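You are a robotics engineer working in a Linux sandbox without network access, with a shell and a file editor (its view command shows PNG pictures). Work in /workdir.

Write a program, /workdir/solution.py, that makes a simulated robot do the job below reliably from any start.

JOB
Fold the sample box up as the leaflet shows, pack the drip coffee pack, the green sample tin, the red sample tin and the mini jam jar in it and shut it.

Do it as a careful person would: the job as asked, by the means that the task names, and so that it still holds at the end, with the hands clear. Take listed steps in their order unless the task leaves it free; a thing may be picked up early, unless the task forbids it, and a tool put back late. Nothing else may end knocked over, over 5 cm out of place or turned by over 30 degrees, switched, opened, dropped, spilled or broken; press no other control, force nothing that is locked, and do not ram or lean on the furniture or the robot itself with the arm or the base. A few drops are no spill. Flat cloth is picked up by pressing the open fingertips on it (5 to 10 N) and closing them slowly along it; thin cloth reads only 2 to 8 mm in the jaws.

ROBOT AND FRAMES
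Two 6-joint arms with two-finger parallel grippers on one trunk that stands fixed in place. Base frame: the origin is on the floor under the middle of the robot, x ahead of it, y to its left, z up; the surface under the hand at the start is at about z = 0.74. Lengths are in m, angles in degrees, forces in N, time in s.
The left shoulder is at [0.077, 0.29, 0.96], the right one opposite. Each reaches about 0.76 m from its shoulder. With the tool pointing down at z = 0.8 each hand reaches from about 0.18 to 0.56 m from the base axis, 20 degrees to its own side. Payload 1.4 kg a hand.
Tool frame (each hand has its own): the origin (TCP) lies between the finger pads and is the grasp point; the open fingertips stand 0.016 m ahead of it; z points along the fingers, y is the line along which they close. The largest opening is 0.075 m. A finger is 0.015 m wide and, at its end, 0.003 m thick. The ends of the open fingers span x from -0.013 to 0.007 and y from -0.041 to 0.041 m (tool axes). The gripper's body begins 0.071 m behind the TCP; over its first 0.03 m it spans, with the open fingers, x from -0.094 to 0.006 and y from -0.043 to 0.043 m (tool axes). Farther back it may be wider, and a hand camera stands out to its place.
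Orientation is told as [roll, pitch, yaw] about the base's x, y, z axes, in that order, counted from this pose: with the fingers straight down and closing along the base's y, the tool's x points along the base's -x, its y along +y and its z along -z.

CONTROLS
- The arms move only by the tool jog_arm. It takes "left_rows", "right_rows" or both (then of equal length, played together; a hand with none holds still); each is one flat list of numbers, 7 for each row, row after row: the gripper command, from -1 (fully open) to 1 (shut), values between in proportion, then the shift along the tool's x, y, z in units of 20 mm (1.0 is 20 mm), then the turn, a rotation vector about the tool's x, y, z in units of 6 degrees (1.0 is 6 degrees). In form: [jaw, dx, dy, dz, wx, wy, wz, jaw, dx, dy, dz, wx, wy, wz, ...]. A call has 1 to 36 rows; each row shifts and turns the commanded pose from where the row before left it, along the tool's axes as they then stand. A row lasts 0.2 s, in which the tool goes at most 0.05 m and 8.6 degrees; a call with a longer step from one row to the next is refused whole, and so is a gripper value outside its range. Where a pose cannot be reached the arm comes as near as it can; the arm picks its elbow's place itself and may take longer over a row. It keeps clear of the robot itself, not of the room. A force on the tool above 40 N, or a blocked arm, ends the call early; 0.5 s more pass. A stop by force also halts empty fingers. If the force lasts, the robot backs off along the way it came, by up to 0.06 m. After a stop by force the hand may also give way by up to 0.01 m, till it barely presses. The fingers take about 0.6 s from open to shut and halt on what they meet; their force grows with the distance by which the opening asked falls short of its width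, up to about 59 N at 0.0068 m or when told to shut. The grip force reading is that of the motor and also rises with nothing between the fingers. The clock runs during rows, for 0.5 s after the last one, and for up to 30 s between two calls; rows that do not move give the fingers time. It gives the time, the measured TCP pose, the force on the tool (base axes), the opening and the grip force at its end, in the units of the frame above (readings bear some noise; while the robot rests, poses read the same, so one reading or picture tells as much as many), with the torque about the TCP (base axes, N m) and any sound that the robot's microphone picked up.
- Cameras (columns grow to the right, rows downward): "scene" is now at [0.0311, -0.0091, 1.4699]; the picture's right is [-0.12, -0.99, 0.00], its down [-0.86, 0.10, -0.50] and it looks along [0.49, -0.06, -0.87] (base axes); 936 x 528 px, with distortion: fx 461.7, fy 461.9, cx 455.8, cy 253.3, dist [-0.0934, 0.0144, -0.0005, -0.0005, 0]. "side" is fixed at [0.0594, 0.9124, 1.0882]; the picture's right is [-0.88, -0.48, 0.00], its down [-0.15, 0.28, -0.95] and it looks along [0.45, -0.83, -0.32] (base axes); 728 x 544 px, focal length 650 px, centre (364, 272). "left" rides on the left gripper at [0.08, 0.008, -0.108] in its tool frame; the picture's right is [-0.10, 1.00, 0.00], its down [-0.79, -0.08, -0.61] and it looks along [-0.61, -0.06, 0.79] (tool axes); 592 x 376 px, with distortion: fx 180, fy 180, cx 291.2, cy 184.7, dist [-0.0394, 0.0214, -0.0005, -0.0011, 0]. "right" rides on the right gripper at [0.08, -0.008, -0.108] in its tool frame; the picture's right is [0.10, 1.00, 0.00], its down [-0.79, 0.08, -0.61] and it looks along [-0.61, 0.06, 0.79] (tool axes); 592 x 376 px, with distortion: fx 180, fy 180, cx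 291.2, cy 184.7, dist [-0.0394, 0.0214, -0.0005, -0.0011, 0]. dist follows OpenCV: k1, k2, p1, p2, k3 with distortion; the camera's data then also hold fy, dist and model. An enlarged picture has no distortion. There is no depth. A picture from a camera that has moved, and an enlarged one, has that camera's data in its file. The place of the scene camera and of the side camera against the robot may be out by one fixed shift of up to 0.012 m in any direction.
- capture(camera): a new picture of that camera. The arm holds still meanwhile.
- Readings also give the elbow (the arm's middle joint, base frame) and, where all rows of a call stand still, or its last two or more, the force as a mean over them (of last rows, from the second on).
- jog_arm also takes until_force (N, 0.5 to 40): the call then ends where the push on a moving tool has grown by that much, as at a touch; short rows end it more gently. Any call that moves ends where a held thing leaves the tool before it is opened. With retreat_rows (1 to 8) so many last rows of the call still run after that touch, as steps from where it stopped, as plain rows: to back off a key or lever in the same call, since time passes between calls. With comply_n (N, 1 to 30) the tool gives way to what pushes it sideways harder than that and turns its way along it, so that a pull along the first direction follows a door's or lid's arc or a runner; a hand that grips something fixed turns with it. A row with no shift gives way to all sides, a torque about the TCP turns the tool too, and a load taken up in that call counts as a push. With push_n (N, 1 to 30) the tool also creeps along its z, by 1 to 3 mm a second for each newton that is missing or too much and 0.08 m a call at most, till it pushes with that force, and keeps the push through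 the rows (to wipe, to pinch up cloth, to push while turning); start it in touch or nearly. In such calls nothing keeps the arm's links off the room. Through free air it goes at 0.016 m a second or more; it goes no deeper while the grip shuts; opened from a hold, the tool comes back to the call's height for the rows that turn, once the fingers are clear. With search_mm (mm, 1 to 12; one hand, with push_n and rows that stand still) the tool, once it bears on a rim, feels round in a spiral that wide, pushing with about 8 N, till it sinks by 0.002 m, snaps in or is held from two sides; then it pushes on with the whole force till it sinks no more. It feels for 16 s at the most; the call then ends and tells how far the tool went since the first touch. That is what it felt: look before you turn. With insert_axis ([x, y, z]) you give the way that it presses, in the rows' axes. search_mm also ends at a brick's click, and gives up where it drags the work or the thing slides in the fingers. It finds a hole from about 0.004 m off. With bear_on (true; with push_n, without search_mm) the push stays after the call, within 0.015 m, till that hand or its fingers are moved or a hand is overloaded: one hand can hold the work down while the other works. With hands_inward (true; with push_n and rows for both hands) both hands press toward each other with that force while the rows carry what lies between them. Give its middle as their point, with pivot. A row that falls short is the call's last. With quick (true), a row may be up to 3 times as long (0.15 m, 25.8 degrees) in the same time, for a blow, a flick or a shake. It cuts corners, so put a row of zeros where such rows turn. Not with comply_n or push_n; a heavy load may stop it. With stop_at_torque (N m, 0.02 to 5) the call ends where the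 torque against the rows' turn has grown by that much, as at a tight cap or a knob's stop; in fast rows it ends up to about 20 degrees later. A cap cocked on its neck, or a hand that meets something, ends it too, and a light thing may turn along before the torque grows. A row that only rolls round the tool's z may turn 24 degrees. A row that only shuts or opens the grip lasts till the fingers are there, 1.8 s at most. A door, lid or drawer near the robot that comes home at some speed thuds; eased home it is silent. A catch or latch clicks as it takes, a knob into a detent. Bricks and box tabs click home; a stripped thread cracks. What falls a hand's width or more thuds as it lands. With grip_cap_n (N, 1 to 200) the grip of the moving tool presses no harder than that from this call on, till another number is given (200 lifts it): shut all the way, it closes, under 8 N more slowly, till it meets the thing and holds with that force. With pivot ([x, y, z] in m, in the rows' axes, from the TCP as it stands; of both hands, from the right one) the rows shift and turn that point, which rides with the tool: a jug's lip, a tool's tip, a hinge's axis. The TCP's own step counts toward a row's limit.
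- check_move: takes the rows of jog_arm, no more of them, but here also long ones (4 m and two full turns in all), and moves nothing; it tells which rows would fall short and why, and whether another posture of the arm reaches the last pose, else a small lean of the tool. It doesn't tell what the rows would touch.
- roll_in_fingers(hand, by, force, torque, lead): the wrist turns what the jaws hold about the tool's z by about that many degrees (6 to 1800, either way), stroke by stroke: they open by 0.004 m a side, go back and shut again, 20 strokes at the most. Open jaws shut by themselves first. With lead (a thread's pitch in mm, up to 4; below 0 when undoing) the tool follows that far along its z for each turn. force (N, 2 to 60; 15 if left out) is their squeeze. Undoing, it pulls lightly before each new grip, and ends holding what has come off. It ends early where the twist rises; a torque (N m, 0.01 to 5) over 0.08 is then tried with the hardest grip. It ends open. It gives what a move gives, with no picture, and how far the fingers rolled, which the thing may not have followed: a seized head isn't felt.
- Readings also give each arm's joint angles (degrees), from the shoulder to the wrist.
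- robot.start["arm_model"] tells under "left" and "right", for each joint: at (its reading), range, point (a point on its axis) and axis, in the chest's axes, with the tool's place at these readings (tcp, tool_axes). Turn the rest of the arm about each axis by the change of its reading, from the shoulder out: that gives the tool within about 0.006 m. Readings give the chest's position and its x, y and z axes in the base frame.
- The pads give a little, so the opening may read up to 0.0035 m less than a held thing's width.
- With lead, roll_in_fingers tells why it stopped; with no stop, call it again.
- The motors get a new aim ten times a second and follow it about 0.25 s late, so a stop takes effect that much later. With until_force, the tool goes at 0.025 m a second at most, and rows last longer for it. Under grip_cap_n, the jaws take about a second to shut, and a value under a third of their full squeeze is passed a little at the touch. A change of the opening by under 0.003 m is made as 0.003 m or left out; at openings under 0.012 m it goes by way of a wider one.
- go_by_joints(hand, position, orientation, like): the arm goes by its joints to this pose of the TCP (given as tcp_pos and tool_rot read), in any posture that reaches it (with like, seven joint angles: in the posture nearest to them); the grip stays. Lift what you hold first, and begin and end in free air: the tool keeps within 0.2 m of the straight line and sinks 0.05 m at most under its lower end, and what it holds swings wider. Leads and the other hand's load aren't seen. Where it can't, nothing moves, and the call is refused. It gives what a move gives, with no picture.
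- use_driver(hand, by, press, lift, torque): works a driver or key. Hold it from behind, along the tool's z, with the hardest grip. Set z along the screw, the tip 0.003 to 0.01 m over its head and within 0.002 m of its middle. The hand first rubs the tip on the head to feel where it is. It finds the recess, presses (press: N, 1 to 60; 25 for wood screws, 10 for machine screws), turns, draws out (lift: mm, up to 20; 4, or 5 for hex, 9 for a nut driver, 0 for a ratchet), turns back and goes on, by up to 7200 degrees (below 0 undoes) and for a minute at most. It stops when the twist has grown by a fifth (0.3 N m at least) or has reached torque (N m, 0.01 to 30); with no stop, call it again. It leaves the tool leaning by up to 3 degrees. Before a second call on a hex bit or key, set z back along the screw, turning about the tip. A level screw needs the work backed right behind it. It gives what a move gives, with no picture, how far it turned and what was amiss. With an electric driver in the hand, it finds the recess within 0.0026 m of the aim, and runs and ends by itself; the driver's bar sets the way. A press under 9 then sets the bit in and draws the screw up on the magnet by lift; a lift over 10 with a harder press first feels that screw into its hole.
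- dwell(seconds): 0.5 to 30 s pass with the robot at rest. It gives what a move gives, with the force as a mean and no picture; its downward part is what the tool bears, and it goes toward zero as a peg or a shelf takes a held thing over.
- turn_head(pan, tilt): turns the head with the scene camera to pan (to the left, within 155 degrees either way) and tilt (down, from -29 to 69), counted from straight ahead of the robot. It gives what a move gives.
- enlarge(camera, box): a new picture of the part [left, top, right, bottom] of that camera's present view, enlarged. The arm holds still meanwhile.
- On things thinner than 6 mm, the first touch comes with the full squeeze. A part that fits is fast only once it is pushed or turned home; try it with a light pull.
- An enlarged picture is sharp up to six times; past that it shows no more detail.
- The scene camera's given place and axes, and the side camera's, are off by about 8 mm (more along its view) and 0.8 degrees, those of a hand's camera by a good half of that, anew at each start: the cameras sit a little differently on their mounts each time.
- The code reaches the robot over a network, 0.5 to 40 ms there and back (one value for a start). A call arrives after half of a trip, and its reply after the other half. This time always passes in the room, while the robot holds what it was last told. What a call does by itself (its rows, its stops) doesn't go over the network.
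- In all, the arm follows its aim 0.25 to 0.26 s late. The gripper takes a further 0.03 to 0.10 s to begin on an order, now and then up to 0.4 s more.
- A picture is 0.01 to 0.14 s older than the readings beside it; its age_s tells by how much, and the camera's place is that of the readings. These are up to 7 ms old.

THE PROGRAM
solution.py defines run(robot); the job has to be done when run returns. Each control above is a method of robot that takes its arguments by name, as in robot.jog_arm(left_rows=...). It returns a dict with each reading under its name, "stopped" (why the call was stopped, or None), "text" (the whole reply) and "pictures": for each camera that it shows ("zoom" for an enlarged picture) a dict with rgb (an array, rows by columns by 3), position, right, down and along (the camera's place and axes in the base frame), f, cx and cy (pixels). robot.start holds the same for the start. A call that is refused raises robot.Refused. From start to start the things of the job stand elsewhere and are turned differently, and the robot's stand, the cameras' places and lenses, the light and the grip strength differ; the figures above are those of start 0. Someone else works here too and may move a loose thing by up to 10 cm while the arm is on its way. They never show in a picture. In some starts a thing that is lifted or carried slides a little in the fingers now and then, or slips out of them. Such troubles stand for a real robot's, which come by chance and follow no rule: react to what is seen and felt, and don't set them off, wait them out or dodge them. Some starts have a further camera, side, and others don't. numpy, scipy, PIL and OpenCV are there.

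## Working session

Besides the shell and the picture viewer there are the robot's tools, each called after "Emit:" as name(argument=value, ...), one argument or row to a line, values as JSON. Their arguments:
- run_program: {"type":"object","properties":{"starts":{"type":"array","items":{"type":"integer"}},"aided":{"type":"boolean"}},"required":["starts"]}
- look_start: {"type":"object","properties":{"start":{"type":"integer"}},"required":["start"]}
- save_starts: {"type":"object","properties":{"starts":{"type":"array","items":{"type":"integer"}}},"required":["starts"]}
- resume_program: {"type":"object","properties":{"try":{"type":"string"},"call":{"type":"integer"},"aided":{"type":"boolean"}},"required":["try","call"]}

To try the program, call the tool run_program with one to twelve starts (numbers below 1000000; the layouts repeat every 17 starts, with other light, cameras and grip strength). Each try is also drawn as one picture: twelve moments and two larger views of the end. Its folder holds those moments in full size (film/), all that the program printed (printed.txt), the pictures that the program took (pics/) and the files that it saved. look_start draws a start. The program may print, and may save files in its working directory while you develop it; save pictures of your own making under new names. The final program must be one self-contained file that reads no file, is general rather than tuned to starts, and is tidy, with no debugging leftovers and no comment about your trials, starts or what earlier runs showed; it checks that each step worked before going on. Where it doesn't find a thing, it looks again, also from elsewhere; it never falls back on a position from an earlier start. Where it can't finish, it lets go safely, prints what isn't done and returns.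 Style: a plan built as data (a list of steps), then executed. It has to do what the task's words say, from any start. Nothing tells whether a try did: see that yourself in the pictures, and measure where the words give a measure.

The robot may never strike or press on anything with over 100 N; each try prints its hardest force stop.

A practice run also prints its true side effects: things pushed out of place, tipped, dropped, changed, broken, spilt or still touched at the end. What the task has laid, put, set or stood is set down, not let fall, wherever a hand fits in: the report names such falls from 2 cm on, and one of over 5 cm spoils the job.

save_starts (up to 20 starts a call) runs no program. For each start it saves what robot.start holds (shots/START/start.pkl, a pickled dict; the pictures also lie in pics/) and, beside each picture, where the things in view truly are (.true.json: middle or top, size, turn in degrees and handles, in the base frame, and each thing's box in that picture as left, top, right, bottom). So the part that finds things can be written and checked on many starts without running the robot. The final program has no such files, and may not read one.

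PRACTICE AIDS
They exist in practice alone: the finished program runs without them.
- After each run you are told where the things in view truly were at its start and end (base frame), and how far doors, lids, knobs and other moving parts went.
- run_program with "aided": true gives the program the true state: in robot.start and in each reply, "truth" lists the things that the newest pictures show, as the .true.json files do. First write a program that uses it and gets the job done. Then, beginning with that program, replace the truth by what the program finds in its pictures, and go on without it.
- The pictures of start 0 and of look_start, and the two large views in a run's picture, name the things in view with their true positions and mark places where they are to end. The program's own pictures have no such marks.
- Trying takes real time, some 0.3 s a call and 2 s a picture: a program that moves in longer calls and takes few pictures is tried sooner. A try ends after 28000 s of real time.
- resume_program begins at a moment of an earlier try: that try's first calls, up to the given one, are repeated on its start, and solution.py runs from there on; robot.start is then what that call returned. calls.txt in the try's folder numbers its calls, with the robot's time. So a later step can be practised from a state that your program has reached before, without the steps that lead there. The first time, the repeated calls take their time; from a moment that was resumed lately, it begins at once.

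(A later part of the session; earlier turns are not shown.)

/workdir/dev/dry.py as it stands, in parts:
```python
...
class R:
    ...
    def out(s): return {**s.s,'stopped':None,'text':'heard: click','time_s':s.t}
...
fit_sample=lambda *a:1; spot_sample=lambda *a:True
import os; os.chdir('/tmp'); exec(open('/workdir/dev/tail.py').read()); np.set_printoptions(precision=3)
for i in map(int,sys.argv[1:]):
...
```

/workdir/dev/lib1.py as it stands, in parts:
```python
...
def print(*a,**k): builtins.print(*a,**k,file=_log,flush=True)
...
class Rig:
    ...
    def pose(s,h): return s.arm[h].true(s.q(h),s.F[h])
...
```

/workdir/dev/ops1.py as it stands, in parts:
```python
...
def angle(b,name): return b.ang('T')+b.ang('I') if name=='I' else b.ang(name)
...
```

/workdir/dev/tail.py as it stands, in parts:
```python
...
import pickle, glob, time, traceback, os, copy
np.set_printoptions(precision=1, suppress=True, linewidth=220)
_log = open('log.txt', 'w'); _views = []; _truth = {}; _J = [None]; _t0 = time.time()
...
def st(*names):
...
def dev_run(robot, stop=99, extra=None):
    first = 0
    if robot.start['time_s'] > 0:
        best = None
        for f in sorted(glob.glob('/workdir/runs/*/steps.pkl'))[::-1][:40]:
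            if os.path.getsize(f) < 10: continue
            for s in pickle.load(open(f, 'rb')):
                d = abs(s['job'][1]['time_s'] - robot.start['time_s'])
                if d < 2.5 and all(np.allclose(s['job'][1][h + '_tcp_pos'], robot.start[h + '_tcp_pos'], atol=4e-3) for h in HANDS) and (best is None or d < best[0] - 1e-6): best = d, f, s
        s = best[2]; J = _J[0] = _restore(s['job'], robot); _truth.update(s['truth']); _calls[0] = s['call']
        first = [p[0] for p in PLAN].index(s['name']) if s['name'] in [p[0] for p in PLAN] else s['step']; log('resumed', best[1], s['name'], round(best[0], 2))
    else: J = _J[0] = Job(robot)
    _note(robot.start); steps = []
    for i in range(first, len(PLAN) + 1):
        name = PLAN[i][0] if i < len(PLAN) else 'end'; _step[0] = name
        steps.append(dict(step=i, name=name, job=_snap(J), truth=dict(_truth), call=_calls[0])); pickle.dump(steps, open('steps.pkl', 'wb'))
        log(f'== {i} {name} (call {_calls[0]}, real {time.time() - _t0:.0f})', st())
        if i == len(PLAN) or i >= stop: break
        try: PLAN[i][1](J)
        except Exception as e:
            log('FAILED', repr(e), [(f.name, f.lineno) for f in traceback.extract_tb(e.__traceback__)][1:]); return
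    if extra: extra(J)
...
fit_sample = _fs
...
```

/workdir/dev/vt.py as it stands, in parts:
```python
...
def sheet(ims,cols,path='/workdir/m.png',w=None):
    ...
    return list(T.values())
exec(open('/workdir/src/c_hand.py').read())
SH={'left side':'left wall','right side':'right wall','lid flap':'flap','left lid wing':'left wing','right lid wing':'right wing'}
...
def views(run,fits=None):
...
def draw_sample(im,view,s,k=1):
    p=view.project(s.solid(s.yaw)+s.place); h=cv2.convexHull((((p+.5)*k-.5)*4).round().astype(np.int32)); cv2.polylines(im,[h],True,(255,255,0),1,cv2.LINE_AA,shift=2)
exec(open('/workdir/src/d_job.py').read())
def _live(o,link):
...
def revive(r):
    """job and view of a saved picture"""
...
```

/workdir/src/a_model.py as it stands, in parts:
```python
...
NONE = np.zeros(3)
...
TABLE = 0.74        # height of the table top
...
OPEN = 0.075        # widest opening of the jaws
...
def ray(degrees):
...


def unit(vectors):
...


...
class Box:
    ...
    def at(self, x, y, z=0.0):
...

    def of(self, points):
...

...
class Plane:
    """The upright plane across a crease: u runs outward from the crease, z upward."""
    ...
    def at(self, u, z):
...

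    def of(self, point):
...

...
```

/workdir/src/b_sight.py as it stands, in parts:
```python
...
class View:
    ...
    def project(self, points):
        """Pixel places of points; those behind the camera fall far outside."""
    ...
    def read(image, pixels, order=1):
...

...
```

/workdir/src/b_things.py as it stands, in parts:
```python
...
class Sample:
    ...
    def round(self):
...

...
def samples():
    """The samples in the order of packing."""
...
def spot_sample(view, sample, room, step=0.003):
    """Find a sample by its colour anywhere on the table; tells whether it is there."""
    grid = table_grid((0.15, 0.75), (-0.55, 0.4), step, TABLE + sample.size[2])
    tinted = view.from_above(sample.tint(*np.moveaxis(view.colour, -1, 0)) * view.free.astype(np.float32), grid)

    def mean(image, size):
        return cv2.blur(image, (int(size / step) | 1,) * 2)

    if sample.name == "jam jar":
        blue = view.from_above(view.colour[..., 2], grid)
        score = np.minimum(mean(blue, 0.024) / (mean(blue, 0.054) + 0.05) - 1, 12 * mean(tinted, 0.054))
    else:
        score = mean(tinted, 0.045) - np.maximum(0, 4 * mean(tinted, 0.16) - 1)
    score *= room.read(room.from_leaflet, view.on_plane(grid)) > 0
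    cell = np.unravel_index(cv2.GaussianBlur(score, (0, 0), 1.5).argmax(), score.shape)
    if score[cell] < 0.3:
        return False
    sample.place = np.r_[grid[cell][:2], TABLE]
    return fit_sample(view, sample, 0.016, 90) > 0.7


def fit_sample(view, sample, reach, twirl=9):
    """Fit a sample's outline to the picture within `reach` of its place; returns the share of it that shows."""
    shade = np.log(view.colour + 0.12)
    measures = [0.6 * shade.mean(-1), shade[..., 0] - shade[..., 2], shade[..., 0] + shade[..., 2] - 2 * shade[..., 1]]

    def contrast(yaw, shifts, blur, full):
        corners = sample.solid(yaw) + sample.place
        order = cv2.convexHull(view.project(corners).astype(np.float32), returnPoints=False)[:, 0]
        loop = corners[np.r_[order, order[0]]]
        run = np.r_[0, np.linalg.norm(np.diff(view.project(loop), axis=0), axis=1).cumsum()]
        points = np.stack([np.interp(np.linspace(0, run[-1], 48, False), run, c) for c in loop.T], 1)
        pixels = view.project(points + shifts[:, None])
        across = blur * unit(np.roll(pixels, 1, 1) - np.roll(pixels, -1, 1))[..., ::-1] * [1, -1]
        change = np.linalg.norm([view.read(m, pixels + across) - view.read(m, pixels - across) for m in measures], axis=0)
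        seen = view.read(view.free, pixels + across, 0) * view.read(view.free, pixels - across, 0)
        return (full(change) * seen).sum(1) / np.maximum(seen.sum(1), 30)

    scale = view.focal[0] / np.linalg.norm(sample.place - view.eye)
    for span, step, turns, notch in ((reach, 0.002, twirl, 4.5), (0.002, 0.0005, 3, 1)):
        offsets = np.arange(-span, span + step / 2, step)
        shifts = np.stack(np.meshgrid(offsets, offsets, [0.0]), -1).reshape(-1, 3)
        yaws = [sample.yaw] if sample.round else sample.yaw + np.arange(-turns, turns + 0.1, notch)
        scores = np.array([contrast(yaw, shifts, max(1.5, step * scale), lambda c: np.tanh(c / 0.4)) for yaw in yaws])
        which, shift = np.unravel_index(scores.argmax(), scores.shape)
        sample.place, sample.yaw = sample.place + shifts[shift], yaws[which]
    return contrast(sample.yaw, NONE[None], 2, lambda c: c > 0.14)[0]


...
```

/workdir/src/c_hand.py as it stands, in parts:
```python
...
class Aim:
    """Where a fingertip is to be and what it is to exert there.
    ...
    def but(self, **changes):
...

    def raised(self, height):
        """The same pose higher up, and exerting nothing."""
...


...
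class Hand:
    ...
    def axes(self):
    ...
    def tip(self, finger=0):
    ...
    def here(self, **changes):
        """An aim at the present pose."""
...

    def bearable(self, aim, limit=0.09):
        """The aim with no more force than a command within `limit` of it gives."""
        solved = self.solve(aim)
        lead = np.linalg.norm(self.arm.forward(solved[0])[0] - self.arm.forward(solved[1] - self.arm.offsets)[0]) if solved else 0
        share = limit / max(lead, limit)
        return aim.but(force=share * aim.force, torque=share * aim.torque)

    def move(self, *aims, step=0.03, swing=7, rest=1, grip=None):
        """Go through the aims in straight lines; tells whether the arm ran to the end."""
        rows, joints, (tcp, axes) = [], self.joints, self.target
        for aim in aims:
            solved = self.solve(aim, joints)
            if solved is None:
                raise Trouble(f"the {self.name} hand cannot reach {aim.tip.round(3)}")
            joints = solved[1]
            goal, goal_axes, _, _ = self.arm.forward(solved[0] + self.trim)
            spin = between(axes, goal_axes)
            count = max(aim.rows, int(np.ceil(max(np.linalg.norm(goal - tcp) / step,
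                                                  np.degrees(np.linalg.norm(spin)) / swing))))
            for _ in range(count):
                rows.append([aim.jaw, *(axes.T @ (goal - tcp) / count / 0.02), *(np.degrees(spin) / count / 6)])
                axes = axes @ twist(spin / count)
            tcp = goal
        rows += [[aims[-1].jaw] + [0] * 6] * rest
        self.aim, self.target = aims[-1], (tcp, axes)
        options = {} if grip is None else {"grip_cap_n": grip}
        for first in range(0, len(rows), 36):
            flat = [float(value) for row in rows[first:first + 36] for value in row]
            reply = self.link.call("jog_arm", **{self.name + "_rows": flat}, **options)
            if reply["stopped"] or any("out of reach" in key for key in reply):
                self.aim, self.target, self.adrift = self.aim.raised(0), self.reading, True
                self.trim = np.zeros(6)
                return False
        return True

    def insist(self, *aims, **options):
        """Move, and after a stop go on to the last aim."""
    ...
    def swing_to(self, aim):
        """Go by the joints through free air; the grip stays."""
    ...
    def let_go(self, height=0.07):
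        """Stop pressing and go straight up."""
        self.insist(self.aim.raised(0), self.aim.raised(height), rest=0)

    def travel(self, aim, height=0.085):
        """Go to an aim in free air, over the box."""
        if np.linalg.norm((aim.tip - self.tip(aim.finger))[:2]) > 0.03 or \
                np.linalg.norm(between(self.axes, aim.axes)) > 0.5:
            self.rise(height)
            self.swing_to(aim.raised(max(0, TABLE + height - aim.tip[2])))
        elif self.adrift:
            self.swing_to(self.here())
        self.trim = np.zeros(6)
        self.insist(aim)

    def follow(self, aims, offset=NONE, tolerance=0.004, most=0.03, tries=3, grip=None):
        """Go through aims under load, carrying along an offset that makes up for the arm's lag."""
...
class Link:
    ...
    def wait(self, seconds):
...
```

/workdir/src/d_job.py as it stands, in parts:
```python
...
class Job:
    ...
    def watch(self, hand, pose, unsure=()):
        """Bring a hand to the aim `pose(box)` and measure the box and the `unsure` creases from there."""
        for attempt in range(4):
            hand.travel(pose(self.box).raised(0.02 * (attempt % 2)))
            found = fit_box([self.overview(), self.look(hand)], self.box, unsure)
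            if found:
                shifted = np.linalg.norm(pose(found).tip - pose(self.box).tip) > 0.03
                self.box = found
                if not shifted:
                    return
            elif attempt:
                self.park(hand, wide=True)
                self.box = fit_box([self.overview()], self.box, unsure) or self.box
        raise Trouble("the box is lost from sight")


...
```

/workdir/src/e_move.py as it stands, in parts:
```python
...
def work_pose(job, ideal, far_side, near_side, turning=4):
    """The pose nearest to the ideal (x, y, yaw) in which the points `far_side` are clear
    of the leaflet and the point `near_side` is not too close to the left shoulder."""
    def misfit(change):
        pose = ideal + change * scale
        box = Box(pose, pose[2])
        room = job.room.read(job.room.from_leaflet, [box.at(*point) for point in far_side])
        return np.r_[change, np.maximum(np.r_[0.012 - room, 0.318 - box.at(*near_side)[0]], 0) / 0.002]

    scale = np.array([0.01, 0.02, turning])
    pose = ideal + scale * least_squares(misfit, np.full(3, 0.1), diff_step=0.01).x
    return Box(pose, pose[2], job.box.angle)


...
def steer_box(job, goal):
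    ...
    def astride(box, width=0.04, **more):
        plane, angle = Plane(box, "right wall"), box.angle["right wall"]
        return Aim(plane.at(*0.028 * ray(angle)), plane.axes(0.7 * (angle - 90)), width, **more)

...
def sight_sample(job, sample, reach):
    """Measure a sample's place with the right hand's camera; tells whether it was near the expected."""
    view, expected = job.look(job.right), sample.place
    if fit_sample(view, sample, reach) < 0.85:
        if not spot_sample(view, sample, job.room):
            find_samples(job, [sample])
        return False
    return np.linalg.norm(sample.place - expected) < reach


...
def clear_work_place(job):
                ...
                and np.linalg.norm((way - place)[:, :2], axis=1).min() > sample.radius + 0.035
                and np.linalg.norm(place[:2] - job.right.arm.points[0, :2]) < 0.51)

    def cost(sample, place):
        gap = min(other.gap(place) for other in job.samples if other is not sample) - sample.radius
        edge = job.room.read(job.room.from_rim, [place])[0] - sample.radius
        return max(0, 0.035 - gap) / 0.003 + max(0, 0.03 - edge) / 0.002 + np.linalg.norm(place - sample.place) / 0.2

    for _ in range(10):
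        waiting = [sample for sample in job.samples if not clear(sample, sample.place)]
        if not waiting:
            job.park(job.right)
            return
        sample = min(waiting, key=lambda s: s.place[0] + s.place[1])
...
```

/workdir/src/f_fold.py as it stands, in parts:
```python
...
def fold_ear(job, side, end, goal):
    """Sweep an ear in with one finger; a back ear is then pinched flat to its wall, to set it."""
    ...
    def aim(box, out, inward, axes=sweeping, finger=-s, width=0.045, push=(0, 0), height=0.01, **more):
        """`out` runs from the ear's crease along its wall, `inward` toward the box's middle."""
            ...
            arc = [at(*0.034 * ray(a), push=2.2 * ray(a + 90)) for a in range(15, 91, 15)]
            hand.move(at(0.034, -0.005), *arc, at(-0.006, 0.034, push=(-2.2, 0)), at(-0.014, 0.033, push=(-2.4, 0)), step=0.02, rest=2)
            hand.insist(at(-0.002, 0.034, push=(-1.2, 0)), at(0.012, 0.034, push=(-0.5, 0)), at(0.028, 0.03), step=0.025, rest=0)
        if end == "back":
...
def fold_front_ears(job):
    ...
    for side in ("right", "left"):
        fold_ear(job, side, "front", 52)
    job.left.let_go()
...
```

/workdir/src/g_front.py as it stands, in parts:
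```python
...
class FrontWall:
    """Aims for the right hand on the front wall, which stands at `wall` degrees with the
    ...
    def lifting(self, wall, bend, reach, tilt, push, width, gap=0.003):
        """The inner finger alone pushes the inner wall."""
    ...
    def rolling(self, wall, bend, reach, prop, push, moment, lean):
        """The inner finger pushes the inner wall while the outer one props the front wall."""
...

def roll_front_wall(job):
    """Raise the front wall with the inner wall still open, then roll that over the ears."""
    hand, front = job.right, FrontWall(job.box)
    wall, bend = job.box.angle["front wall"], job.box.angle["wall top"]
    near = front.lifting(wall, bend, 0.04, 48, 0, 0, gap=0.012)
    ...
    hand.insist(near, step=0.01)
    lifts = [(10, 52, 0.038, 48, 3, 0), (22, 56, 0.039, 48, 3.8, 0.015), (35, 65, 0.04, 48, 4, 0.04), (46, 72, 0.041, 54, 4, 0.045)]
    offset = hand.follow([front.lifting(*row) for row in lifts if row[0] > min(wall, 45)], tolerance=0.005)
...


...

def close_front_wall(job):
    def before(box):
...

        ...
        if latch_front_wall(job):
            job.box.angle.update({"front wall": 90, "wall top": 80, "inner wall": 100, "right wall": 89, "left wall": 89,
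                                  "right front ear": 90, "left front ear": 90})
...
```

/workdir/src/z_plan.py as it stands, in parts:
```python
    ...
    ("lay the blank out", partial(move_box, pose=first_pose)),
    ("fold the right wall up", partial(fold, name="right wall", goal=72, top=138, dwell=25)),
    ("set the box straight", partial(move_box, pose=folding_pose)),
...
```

```bash
cd /workdir; for s in 1 3 7; do echo "## $s"; grep -v '^[0-9]* cal\|== [0-3]' runs/096_start$s/log.txt | cut -c1-140 | tail -22; done
```

```text
## 1
147 == 6 fold the right wall up (call 122, real 116) [0.401 0.175 y10 t0 ]
149   fit [ 1.2 -1.5] 0 err [  1.1 -14.2] -0.6 R=-0/0 (0.3s)
162   fit [ 0.2 -1.1] -0 err [  0.3 -15.3] -0.7 R=16/20 (0.3s)
174   fit [-0.9 -0. ] 0 err [  2.4 -15.4] -0.6 R=38/38 (0.3s)
214   fit [-0.1 -0.5] -0 err [  2.3 -14.9] -0.7 R=79/80 (0.3s)
214 == 7 set the box straight (call 154, real 171) [0.399 0.174 y10 t0 R=80]
216   fit [1.  1.4] -0 err [  3.3 -13.5] -0.7  (0.1s)
225   fit [3.6 2.9] 0 err [  2.3 -15. ] -0.3  (0.1s)
225 == 8 fold the left wall up (call 164, real 181) [0.405 0.164 y7 t0 R=80]
229   fit [-2.4 -0.7] 0 err [ -0.1 -15.7] -0.2 L=-0/0 (0.3s)
242   fit [-2.3  0.9] -0 err [  0.6 -14.8] -0.3 L=23/23 (0.3s)
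251    !! stopped in row 10 (left hand): the held thing left the tool stroke
256   fit [ 3.1 -1.7] 0 err [  1.7 -16.5] -0.0 L=35/37 (0.3s)
277   fit [-3.5  2.3] -0 err [ -1.8 -14.2] -0.0 L=80/80 (0.3s)
277 == 9 fold the back ears in (call 199, real 227) [0.404 0.164 y7 t0 L=80 R=80]
279   fit [1.2 1. ] 0 err [ -0.6 -13.2] -0.0  (0.1s)
287   fit [ 0.7 -1.5] 0 err [  0.2 -14.7] 0.0 RBe=-2/-0 (0.1s)
308   fit [-0.5 -1.5] -0 err [ -0.4 -16.2] -0.0 RBe=93/94 (0.3s)
311   fit [-0.7  2.6] -0 err [ -1.  -13.6] -0.1 LBe=-2/-1 (0.1s)
332   fit [0.8 0.2] -0 err [ -0.2 -13.4] -0.1 LBe=95/93 (0.3s)
337   fit [0.4 0. ] 0 err [  0.2 -13.3] -0.1  (0.1s)
341 FAILED Trouble('the right hand cannot reach [0.5 0.  0.8]') [('fold_front_ears', 1460), ('fold_ear', 1426), ('watch', 988), ('travel', 8
## 3
55 == 4 clear the work place (call 50, real 56) [0.406 0.128 y39 t0 ]
81   coffee pack 0.81 [ 532.5 -154.5] moved [0.5 0. ] err [-2.5  1.5] z0.754 t0
81   coffee pack 0.67 [ 528. -156.] moved [18.  7.] err [-7.  0.] z0.754 t0
84   coffee pack 0.77 [ 525.  -154.5] moved [18.  -0.5] err [-10.    1.5] z0.754 t0
87   coffee pack 0.81 [ 533.5 -156. ] moved [0.5 0.5] err [-1.5  0. ] z0.754 t0
87   coffee pack 0.47 [ 526.  -173.5] moved [16.  -7.5] err [ -9.  -17.5] z0.754 t0
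90   coffee pack 0.77 [ 525.  -154.5] moved [18.  -0.5] err [-10.    1.5] z0.754 t0
94   coffee pack 0.81 [ 533.5 -155.5] moved [0.5 1.5] err [-1.5  0.5] z0.754 t0
94   coffee pack 0.67 [ 528.  -157.5] moved [18.   8.5] err [-7.  -1.5] z0.754 t0
97   coffee pack 0.77 [ 525.  -154.5] moved [18.  -0.5] err [-10.    1.5] z0.754 t0
101   coffee pack 0.88 [ 533.5 -156. ] moved [0.5 0.5] err [-1.5  0. ] z0.754 t0
122 == 5 lay the blank out (call 110, real 101) [0.406 0.128 y39 t0 ]
124   fit [0.4 0.7] 0 err [0.2 2.4] -0.3  (0.1s)
132   fit [ 0.2 -3.7] 1 err [-0.2  0.6] -0.1  (0.1s)
132 == 6 fold the right wall up (call 121, real 111) [0.408 0.162 y40 t0 ]
134   fit [1.7 0.4] 0 err [1.5 1. ] -0.0 R=-0/0 (0.3s)
148   fit [2.  1.4] 0 err [1.5 1.4] 0.1 R=6/7 (0.3s)
162   fit [2.1 1.4] 0 err [1.7 1.8] 0.1 R=29/28 (0.3s)
202   fit [ 0.4 -0.8] -0 err [2.1 1. ] 0.1 R=72/74 (0.3s)
202 == 7 set the box straight (call 156, real 168) [0.412 0.164 y40 t0 R=74]
204   fit [0.  1.1] -0 err [2.1 2.1] 0.0  (0.1s)
210 FAILED Trouble('the left hand cannot reach [0.5 0.2 0.8]') [('move_box', 1166), ('steer_box', 1137), ('insist', 806), ('move', 782)]
## 7
56 == 4 clear the work place (call 50, real 56) [0.464 0.292 y-2 t0 ]
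60   coffee pack 0.81 [ 437.5 -168. ] moved [1.  0.5] err [-4.5  2. ] z0.754 t0
60   coffee pack 0.81 [ 437.5 -168. ] moved [17.5 -5. ] err [-4.5  2. ] z0.754 t0
63   coffee pack 0.81 [ 437.5 -168. ] moved [1.  0.5] err [-4.5  2. ] z0.754 t0
63   coffee pack 0.81 [ 437.5 -168. ] moved [17.5 -5. ] err [-4.5  2. ] z0.754 t0
65   coffee pack 0.81 [ 437.5 -168. ] moved [1.  0.5] err [-4.5  2. ] z0.754 t0
65   coffee pack 0.81 [ 437.5 -168. ] moved [17.5 -5. ] err [-4.5  2. ] z0.754 t0
68   coffee pack 0.81 [ 437. -168.] moved [0.5 0.5] err [-5.  2.] z0.754 t0
68   coffee pack 0.81 [ 437. -168.] moved [17. -5.] err [-5.  2.] z0.754 t0
71   coffee pack 0.81 [ 437. -169.] moved [ 0.5 -0.5] err [-5.  1.] z0.754 t0
73   coffee pack 0.81 [ 437.  -166.5] moved [0. 1.] err [-5.   3.5] z0.754 t0
73   coffee pack 0.81 [ 437.  -166.5] moved [17.  -3.5] err [-5.   3.5] z0.754 t0
73 FAILED Trouble('the coffee pack cannot be gripped') [('clear_work_place', 1317), ('carry', 1258), ('take', 1252)]
```

```bash
cd /workdir; sed -n '/== 5/,$p' runs/096_start9/log.txt | cut -c1-125 | head -90; tail -1 runs/096_start9/log.txt
```

```text
143 == 5 lay the blank out (call 115, real 107) [0.491 0.194 y43 t0 ]
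146   fit [0.6 0.6] 0 err [-1.  -0.1] 0.2  (0.1s)
155   fit [0.  6.9] -6 err [-2.5 -1.1] 0.0  (0.1s)
155 == 6 fold the right wall up (call 126, real 119) [0.411 0.162 y37 t0 ]
158   fit [ 1.8 -1.4] 0 err [-0.7 -2.6] 0.1 R=-0/0 (0.5s)
167    !! stopped in row 11 (left hand): the held thing left the tool stroke
172   fit [-1.4 -2.8] -0 err [-1.1 -4.3] -0.2 R=19/22 (0.3s)
185   fit [1.1 3. ] 0 err [-0.  -2.3] -0.1 R=43/44 (0.3s)
225   fit [-0.8  1.3] 0 err [-0.8 -1. ] -0.0 R=79/81 (0.3s)
225 == 7 set the box straight (call 161, real 175) [0.410 0.162 y37 t0 R=81]
226   fit [2.4 2.2] -0 err [1.6 1.1] -0.1  (0.1s)
238   fit [ 4.4 -2.8] 1 err [ 2.4 -0.8] 0.1  (0.1s)
238 == 8 fold the left wall up (call 171, real 190) [0.412 0.158 y1 t0 R=81]
242   fit [-4.3 -1.2] 0 err [-1.9 -2.1] 0.3 L=0/0 (0.3s)
254   fit [-2.  -0.2] -0 err [-1.9 -2.2] 0.2 L=21/22 (0.3s)
267   fit [-0.3 -0.6] 0 err [-2.2 -2.8] 0.2 L=35/36 (0.3s)
288   fit [-2.1  2. ] 0 err [-3.2 -0.8] 0.2 L=79/79 (0.3s)
288 == 9 fold the back ears in (call 205, real 234) [0.409 0.158 y1 t0 L=79 R=81]
291   fit [-1.7  0.5] 0 err [-4.9 -0.3] 0.3  (0.1s)
298   fit [ 4.3 -2.5] 0 err [-0.7 -2.8] 0.3 RBe=-3/-1 (0.1s)
319   fit [-1.5 -1.1] -0 err [-2.2 -3.8] 0.2 RBe=95/95 (0.3s)
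323   fit [-0.1  4.2] 0 err [-2.3  0.4] 0.2 LBe=-2/-1 (0.1s)
344   fit [ 0.8 -1. ] -0 err [-1.5 -0.6] 0.1 LBe=95/93 (0.3s)
346 == 10 fold the front ears in (call 248, real 297) [0.409 0.158 y1 t0 L=79 R=81 LBe=93 RBe=95]
350   fit [-0.7  0.4] -0 err [-2.3 -0.2] 0.1  (0.1s)
356   fit [2.2 2. ] 0 err [-0.1  1.8] 0.2 RFe=-2/-1 (0.1s)
366   fit [-0.6  1. ] -0 err [-0.7  1.8] 0.1 RFe=64/61 (0.3s)
369   fit [-4.3 -1.9] 0 err [-5.1 -0.1] 0.2 LFe=-2/-1 (0.1s)
379   fit [-0.3  0.2] 0 err [-5.4  0.1] 0.2 LFe=63/63 (0.3s)
383 == 11 crease the wall top (call 286, real 334) [0.409 0.159 y1 t0 L=80 R=82 LFe=63 RFe=61 LBe=93 RBe=95]
385   fit [ 1.1 -2.2] -0 err [-4.3 -2.2] 0.2 T=-1/-0 (0.3s)
398   fit [ 0.1 -1.7] 0 err [-4.2 -0.9] 0.3 T=6/7 (0.3s)
412   fit [-0.3 -3.4] -0 err [-4.5 -2.3] 0.3 T=11/10 (0.3s)
424   fit [-0.2 -3. ] 0 err [-4.7 -2.3] 0.4 T=14/13 (0.3s)
437   fit [0.5 0.3] -0 err [-4.2 -2.1] 0.2 T=19/17 (0.3s)
452   fit [-0.7  1. ] 0 err [-3.9 -2. ] 0.3 T=21/19 (0.3s)
464   fit [-0.2 -0.1] 0 err [-4.2 -2.1] 0.4 T=25/22 (0.3s)
477   fit [ 0.1 -0.6] -0 err [-4.  -2.7] 0.3 T=27/25 (0.3s)
477 == 12 close the front wall (call 356, real 415) [0.408 0.152 y1 t0 L=79 R=81 LFe=62 RFe=60 LBe=93 RBe=94 T=25 I=4]
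480   fit [2.1 2.7] -0 err [-1.9  0.1] 0.2  (0.1s)
487   fit [-2.2 -3.5] 0 err [-5.2  1.5] 0.3 F=0/0 T=27/25 (0.4s)
490      roll_f [-187   11] [-187   11] w0 g0 0 L=79 R=81 LFe=62 RFe=60 F=0 T=25 I=4
491      roll_f [-178   11] [-178   11] w0 g0 0 L=79 R=81 LFe=62 RFe=60 F=0 T=25 I=4
492      roll_f [-151   48] [-151   48] w0 g0 0 L=79 R=81 LFe=62 RFe=60 F=14 T=41 I=9
493      roll_f [-139   62] [-149   51] w15 g0 0 L=78 R=77 LFe=63 RFe=62 F=27 T=42 I=9
494      roll_f [-121   73] [-147   43] w40 g0 0 L=73 R=73 LFe=66 RFe=65 F=38 T=49 I=11
496      roll_f [-100   78] [-127   42] w45 g0 0 L=69 R=69 LFe=72 RFe=72 F=52 T=52 I=12
496      roll_f [-80  83] [-104   34] w55 g0 0 L=69 R=69 LFe=80 RFe=80 F=68 T=49 I=11
497      roll_f [-80  83] [-105   34] w55 g0 0 L=69 R=69 LFe=80 RFe=80 F=68 T=48 I=11
498      roll_f [-75  84] [-100   36] w55 g0 0 L=69 R=69 LFe=83 RFe=83 F=74 T=43 I=10
499      roll_f [-66  91] [-93  41] w58 g0 0 L=69 R=69 LFe=85 RFe=85 F=78 T=41 I=9
499      roll_f [-66  91] [-93  40] w58 g0 0 L=69 R=69 LFe=85 RFe=85 F=78 T=41 I=9
500      roll_f [-59  90] [-92  42] w58 g0 0 L=69 R=69 LFe=92 RFe=92 F=83 T=41 I=9
501      roll_f [-59  89] [-92  42] w58 g0 0 L=69 R=69 LFe=93 RFe=92 F=83 T=41 I=9
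502      roll_f [-47  79] [-89  39] w58 g2 0 L=74 R=75 LFe=101 RFe=100 F=86 T=52 I=14
503      roll_f [-45  72] [-87  44] w50 g2 0 L=77 R=78 LFe=104 RFe=102 F=88 T=55 I=17
504      roll_f [-48  60] [-85  44] w40 g3 0 L=83 R=84 LFe=106 RFe=100 F=89 T=63 I=24
505      roll_f [-54  38] [-82  33] w28 g1 0 L=90 R=90 LFe=90 RFe=90 F=88 T=97 I=38
506      roll_f [-57  35] [-82  32] w24 g2 0 L=90 R=90 LFe=90 RFe=90 F=88 T=97 I=46
508      latch_ [-52  35] [-80  32] w28 g3 0 L=90 R=90 LFe=90 RFe=90 F=90 T=97 I=40
510      latch_ [-64  33] [-82  32] w17 g16 0 L=90 R=90 LFe=90 RFe=90 F=89 T=97 I=62
512      latch_ [-52  32] [-81  31] w28 g2 0 L=90 R=90 LFe=90 RFe=90 F=88 T=94 I=47
514      latch_ [-65  31] [-82  30] w17 g16 0 L=90 R=90 LFe=90 RFe=90 F=89 T=95 I=65
516      latch_ [-54  31] [-82  27] w28 g1 0 L=90 R=90 LFe=90 RFe=90 F=88 T=93 I=51
518      latch_ [-64  30] [-82  27] w18 g16 0 L=90 R=90 LFe=90 RFe=90 F=89 T=94 I=66
519      latch_ [-53  30] [-81  29] w28 g1 0 L=89 R=89 LFe=90 RFe=90 F=88 T=92 I=54
522      latch_ [-64  30] [-82  29] w18 g16 0 L=90 R=90 LFe=90 RFe=90 F=89 T=94 I=67
524      latch_ [-47  74] [-87  73] w40 g0 0 L=79 R=80 LFe=78 RFe=79 F=49 T=56 I=37
527   fit [-2.8 -3.1] 0 err [-7.9 -1.5] 0.4 F=46/28 T=33/44 I=0/28 (0.7s)
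534      roll_f [-148   79] [-148   79] w0 g25 0 L=77 R=76 LFe=63 RFe=62 F=29 T=44 I=28
535      roll_f [-138   79] [-138   79] w0 g25 0 L=77 R=76 LFe=63 RFe=62 F=29 T=44 I=28
536      roll_f [-96  79] [-123   42] w46 g1 0 L=76 R=75 LFe=64 RFe=63 F=31 T=48 I=30
536      roll_f [-95  80] [-122   43] w46 g1 0 L=76 R=75 LFe=64 RFe=63 F=32 T=50 I=30
538      roll_f [-88  84] [-113   36] w54 g0 0 L=76 R=75 LFe=69 RFe=69 F=39 T=57 I=28
538      roll_f [-86  86] [-110   37] w54 g0 0 L=75 R=74 LFe=70 RFe=70 F=41 T=55 I=28
539      roll_f [-63 103] [-85  54] w54 g0 0 L=70 R=70 LFe=90 RFe=90 F=77 T=44 I=28
540      roll_f [-74  76] [-98  27] w55 g0 0 L=71 R=71 LFe=74 RFe=74 F=53 T=55 I=36
541      roll_f [-71  81] [-98  30] w58 g0 0 L=71 R=71 LFe=71 RFe=71 F=48 T=55 I=36
542      roll_f [-71  82] [-99  32] w58 g0 0 L=71 R=71 LFe=71 RFe=71 F=48 T=55 I=36
543      roll_f [-60  81] [-95  35] w58 g0 0 L=71 R=71 LFe=76 RFe=76 F=57 T=54 I=36
544      roll_f [-59  81] [-94  35] w58 g1 0 L=71 R=71 LFe=77 RFe=77 F=58 T=54 I=36
545      roll_f [-46  77] [-90  40] w58 g1 0 L=71 R=71 LFe=92 RFe=92 F=67 T=54 I=36
546      roll_f [-46  73] [-89  47] w50 g1 0 L=71 R=71 LFe=98 RFe=98 F=73 T=51 I=36
547      roll_f [-46  67] [-82  51] w40 g2 0 L=72 R=73 LFe=106 RFe=106 F=80 T=48 I=38
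548      roll_f [-41  59] [-69  53] w29 g7 0 L=80 R=80 LFe=128 RFe=127 F=94 T=46 I=39
548      roll_f [-43  59] [-67  54] w25 g7 0 L=81 R=81 LFe=128 RFe=127 F=94 T=47 I=39
550      latch_ [-42  58] [-69  54] w28 g0 0 L=81 R=81 LFe=128 RFe=128 F=94 T=50 I=36
552      latch_ [-62  57] [-62  57] w0 g12 0 L=82 R=82 LFe=124 RFe=123 F=92 T=61 I=24
554      latch_ [-50  60] [-70  58] w20 g0 0 L=81 R=82 LFe=109 RFe=103 F=83 T=66 I=25
557      latch_ [-64  58] [-64  58] w0 g10 0 L=84 R=84 LFe=117 RFe=111 F=90 T=64 I=25
736 FAILED Trouble("the front wall's tabs do not click home") [('close_front_wall', 1552)]
```

```bash
cd /workdir; cat > /tmp/t.py <<'E'
exec(open('/workdir/dev/vt.py').read())
ims=[]
for run,idx in (('096_start7',(0,1)),('096_start3',(2,3))):
  V=[r for r in views('runs/'+run) if 'clear' in r['step']]
  for i in idx:
    r=V[i]; J,v=revive(r); s=J.samples[1]; t=r['truth']['drip coffee pack']; s.place=np.r_[t['centre'][:2],TABLE]; s.yaw=t['yaw']; c=fit_sample(v,s,0.014)
    k=3 if r['camera']!='scene' else 6; im=cv2.resize(v.rgb.astype(np.uint8),None,fx=k,fy=k); im[cv2.resize(v.free,None,fx=k,fy=k,interpolation=0)==0]//=2; draw_sample(im,v,s,k)
    p=(v.project(s.place+0.014*Z)*k).astype(int); im=np.pad(im,((200,200),(200,200),(0,0))); ims.append(im[p[1]:p[1]+400,p[0]:p[0]+400]); print(r['camera'],c,s.yaw,t['yaw'])
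sheet(ims,4,w=350)
E
python3 /tmp/t.py
```

```text
right 1.0 166.0 165.0
right 0.8125 166.0 165.0
right 1.0 21.0 20.0
right 0.8125 21.0 20.0
```

View /workdir/m.png

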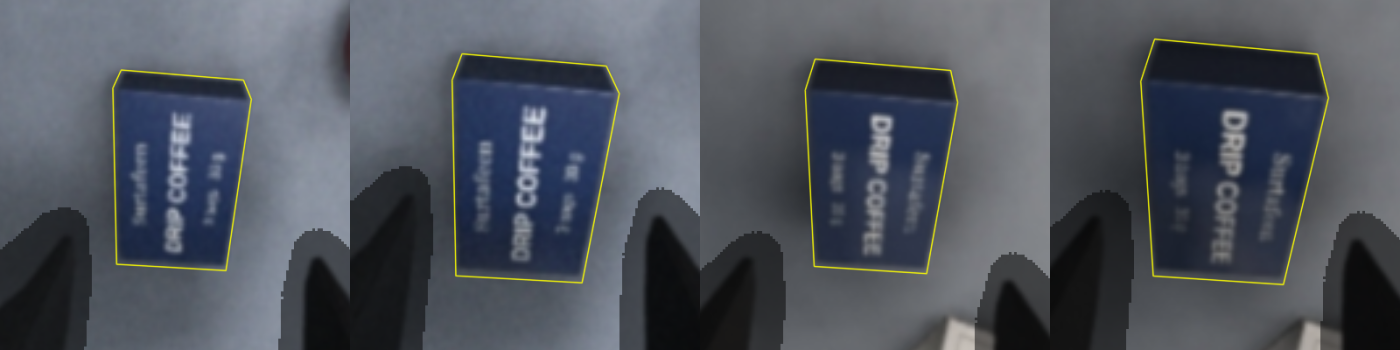

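```bash
cd /workdir; python3 - <<'E'
def sub(f,*pairs):
    s=open(f).read()
    for a,b in zip(pairs[::2],pairs[1::2]):
        assert a in s,(f,a)
        s=s.replace(a,b)
    open(f,'w').write(s)
open('dev/sub.py','w').write('''def sub(f,*pairs):
    f='/workdir/'+f; s=open(f).read()
    for a,b in zip(pairs[::2],pairs[1::2]):
        assert a in s,(f,a)
        s=s.replace(a,b)
    open(f,'w').write(s)
def cut(f,a,b,new):
    f='/workdir/'+f; s=open(f).read(); i=s.index(a); j=s.index(b,i) if b else len(s)
    open(f,'w').write(s[:i]+new+s[j:])
''')
exec(open('dev/sub.py').read())
sub('src/b_things.py','fit_sample(view, sample, 0.016, 90) > 0.7','fit_sample(view, sample, 0.026, 90) > 0.7','NONE[None], 2, lambda c: c > 0.14','NONE[None], max(2, 0.002 * scale), lambda c: c > 0.14')
sub('src/e_move.py','reach) < 0.85:','reach) < 0.75:',
 '''        plane, angle = Plane(box, "right wall"), box.angle["right wall"]
        return Aim(plane.at(*0.028 * ray(angle)), plane.axes(0.7 * (angle - 90)), width, **more)''',
 '''        plane = Plane(box, "right wall")
        return Aim(plane.at(0.002, 0.028), plane.axes(0), width, **more)''',
 '''    of the leaflet and the point `near_side` is not too close to the left shoulder."""''',
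 '''    of the leaflet, `near_side` is not too close to the left shoulder and the right front
    corner not too far from the right one."""''',
 '''        return np.r_[change, np.maximum(np.r_[0.012 - room, 0.318 - box.at(*near_side)[0]], 0) / 0.002]''',
 '''        stretch = np.linalg.norm((box.at(0.107, -0.126) - job.right.arm.points[0])[:2]) * (turning > 1)
        lack = np.r_[0.012 - room, 0.318 - box.at(*near_side)[0], stretch - 0.568]
        return np.r_[change, np.maximum(lack, 0) / 0.002]''')
sub('src/c_hand.py','''    def bearable(self''','''    def drawn_in(self, aim):
        """An aim in free air, moved toward the shoulder if it lies too far out."""
        inward = unit((self.arm.points[0] - aim.tip) * [1, 1, 0])
        nearer = (aim.but(tip=aim.tip + pull * inward) for pull in np.arange(0, 0.1, 0.012))
        return next(filter(self.can, nearer), aim)

    def bearable(self''',
 'self.insist(self.aim.raised(0), self.aim.raised(height), rest=0)','self.insist(self.aim.raised(0), self.aim.raised(0.03), self.drawn_in(self.aim.raised(height)), rest=0)',
 'self.swing_to(aim.raised(max(0, TABLE + height - aim.tip[2])))','self.swing_to(self.drawn_in(aim.raised(max(0, TABLE + height - aim.tip[2]))))')
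sub('src/d_job.py','hand.travel(pose(self.box).raised(0.02 * (attempt % 2)))','hand.travel(hand.drawn_in(pose(self.box).raised(0.02 * (attempt % 2))))')
sub('src/f_fold.py','for _ in range(10):\n        job.watch(job.left, over','for _ in range(14):\n        job.watch(job.left, over',
 '''at(-0.014, 0.033, push=(-2.4, 0)), step=0.02, rest=2)
''','''at(-0.019, 0.031, push=(-2.4, 0)), step=0.02, rest=2)
            if end == "front":
                job.link.wait(5)
''','fold_ear(job, side, "front", 52)','fold_ear(job, side, "front", 60)')
sub('src/z_plan.py',', dwell=25','')
cut('src/g_front.py','    lifts = [','def close_front_wall','''    lifts = [(10, 52, 0.038, 48, 3, 0), (22, 54, 0.039, 48, 3.8, 0.015), (35, 58, 0.04, 48, 4, 0.04), (46, 62, 0.041, 54, 4, 0.045)]
    offset = hand.follow([front.lifting(*row) for row in lifts if row[0] > min(wall, 45)], tolerance=0.005)
    rises = [(57, 60, 0.041, 0.043, 3.2, 0.24, -28), (67, 55, 0.042, 0.043, 2.5, 0.24, -28), (75, 54, 0.042, 0.042, 2.2, 0.24, -28)]
    offset = hand.follow([front.rolling(*row) for row in rises], offset, 0.003, 0.02, tries=2, grip=200)
    rolls = [(75, 72, 0.042, 0.04, 4.5, 0.2, -25), (75, 88, 0.037, 0.04, 7, 0.17, -20), (75, 100, 0.029, 0.042, 10, 0.17, -15),
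             (77, 115, 0.025, 0.04, 12, 0.17, -15)]
    hand.follow([front.rolling(*row) for row in rolls], offset, 0.004, 0.012, tries=1)
    hand.follow([front.astride(0.03, 0.03, 4, 10), front.astride(0.012, 0.033, 0, 10)], NONE, 0.005, 0.008, tries=2)
    return front.plane.of(hand.tip())[1] < 0.035


def latch_front_wall(job):
    """Pinch the inner wall upright and stroke it down till its tabs click; tells whether they did."""
    hand, front, heard = job.right, FrontWall(job.box), job.link.clicks
    for tilt, grip in ((-2, 20), (-4, 25), (3, 25), (-8, 30), (0, 35), (-2, 20)):
        hand.follow([front.astride(0.012, 0.03, tilt, 6, rows=2)], NONE, 0.005, 0.008, tries=2)
        hand.insist(front.astride(0.012, 0.01, tilt, squeeze=OPEN, rows=4), rest=5, grip=grip)
        if hand.width < 0.0135 and job.link.clicks < heard + 2:
            hand.insist(front.astride(0.012, 0.02, tilt, rows=2), front.astride(0.027, 0.02, tilt, rows=2))
            hand.insist(front.astride(0.027, 0.01, tilt, squeeze=OPEN, rows=4), rest=8, grip=5)
            hand.insist(front.astride(0.02, 0.01, tilt, 18, squeeze=OPEN, rows=4), rest=2)
        if job.link.clicks >= heard + 2:
            return True
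    return False


''')
cut('src/g_front.py','        roll_front_wall(job)\n','            job.box.angle.update','''        latched = roll_front_wall(job) and latch_front_wall(job)
        hand = job.right
        hand.insist(hand.here(), hand.here(width=hand.width + 0.02, rows=3), hand.here(width=0.04).raised(0.08))
        job.box.angle["inner wall"] = 15
        if latched:
''')
sub('src/g_front.py','job.box.angle["front wall"], job.box.angle["wall top"]','job.box.angle["front wall"], job.box.angle["wall top"] + job.box.angle["inner wall"]')
sub('dev/tail.py',"[(f.name, f.lineno) for f in traceback.extract_tb(e.__traceback__)][1:]); return","[(f.name, f.lineno) for f in traceback.extract_tb(e.__traceback__)][1:], st()); return")
sub('dev/tail.py','precision=1, suppress','precision=1, suppress')
sub('src/c_hand.py','cannot reach {aim.tip.round(3)}','cannot reach {aim.tip.round(3).tolist()}')
E
sed -i 's/for attempt in range(4):\n        job.watch(job.right, before/XX/' src/g_front.py; python3 dev/dry.py 1 3 2>&1 | tail; sh dev/build.sh
```

```text
1 [0.41  0.158] 9 [ 0.54 -0.24] [ 0.269 -0.268] [ 0.38 -0.24] [ 0.35 -0.32]
1 [0.41 0.16] 0 [ 0.54 -0.24] [ 0.269 -0.268] [ 0.38 -0.24] [ 0.35 -0.32]
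  t=435
3 [0.41  0.157] 39 [ 0.34 -0.24] [ 0.53 -0.26] [ 0.267 -0.307] [ 0.428 -0.258]
3 [0.41 0.16] 0 [ 0.34 -0.24] [ 0.53 -0.26] [ 0.267 -0.307] [ 0.428 -0.258]
  t=420
```

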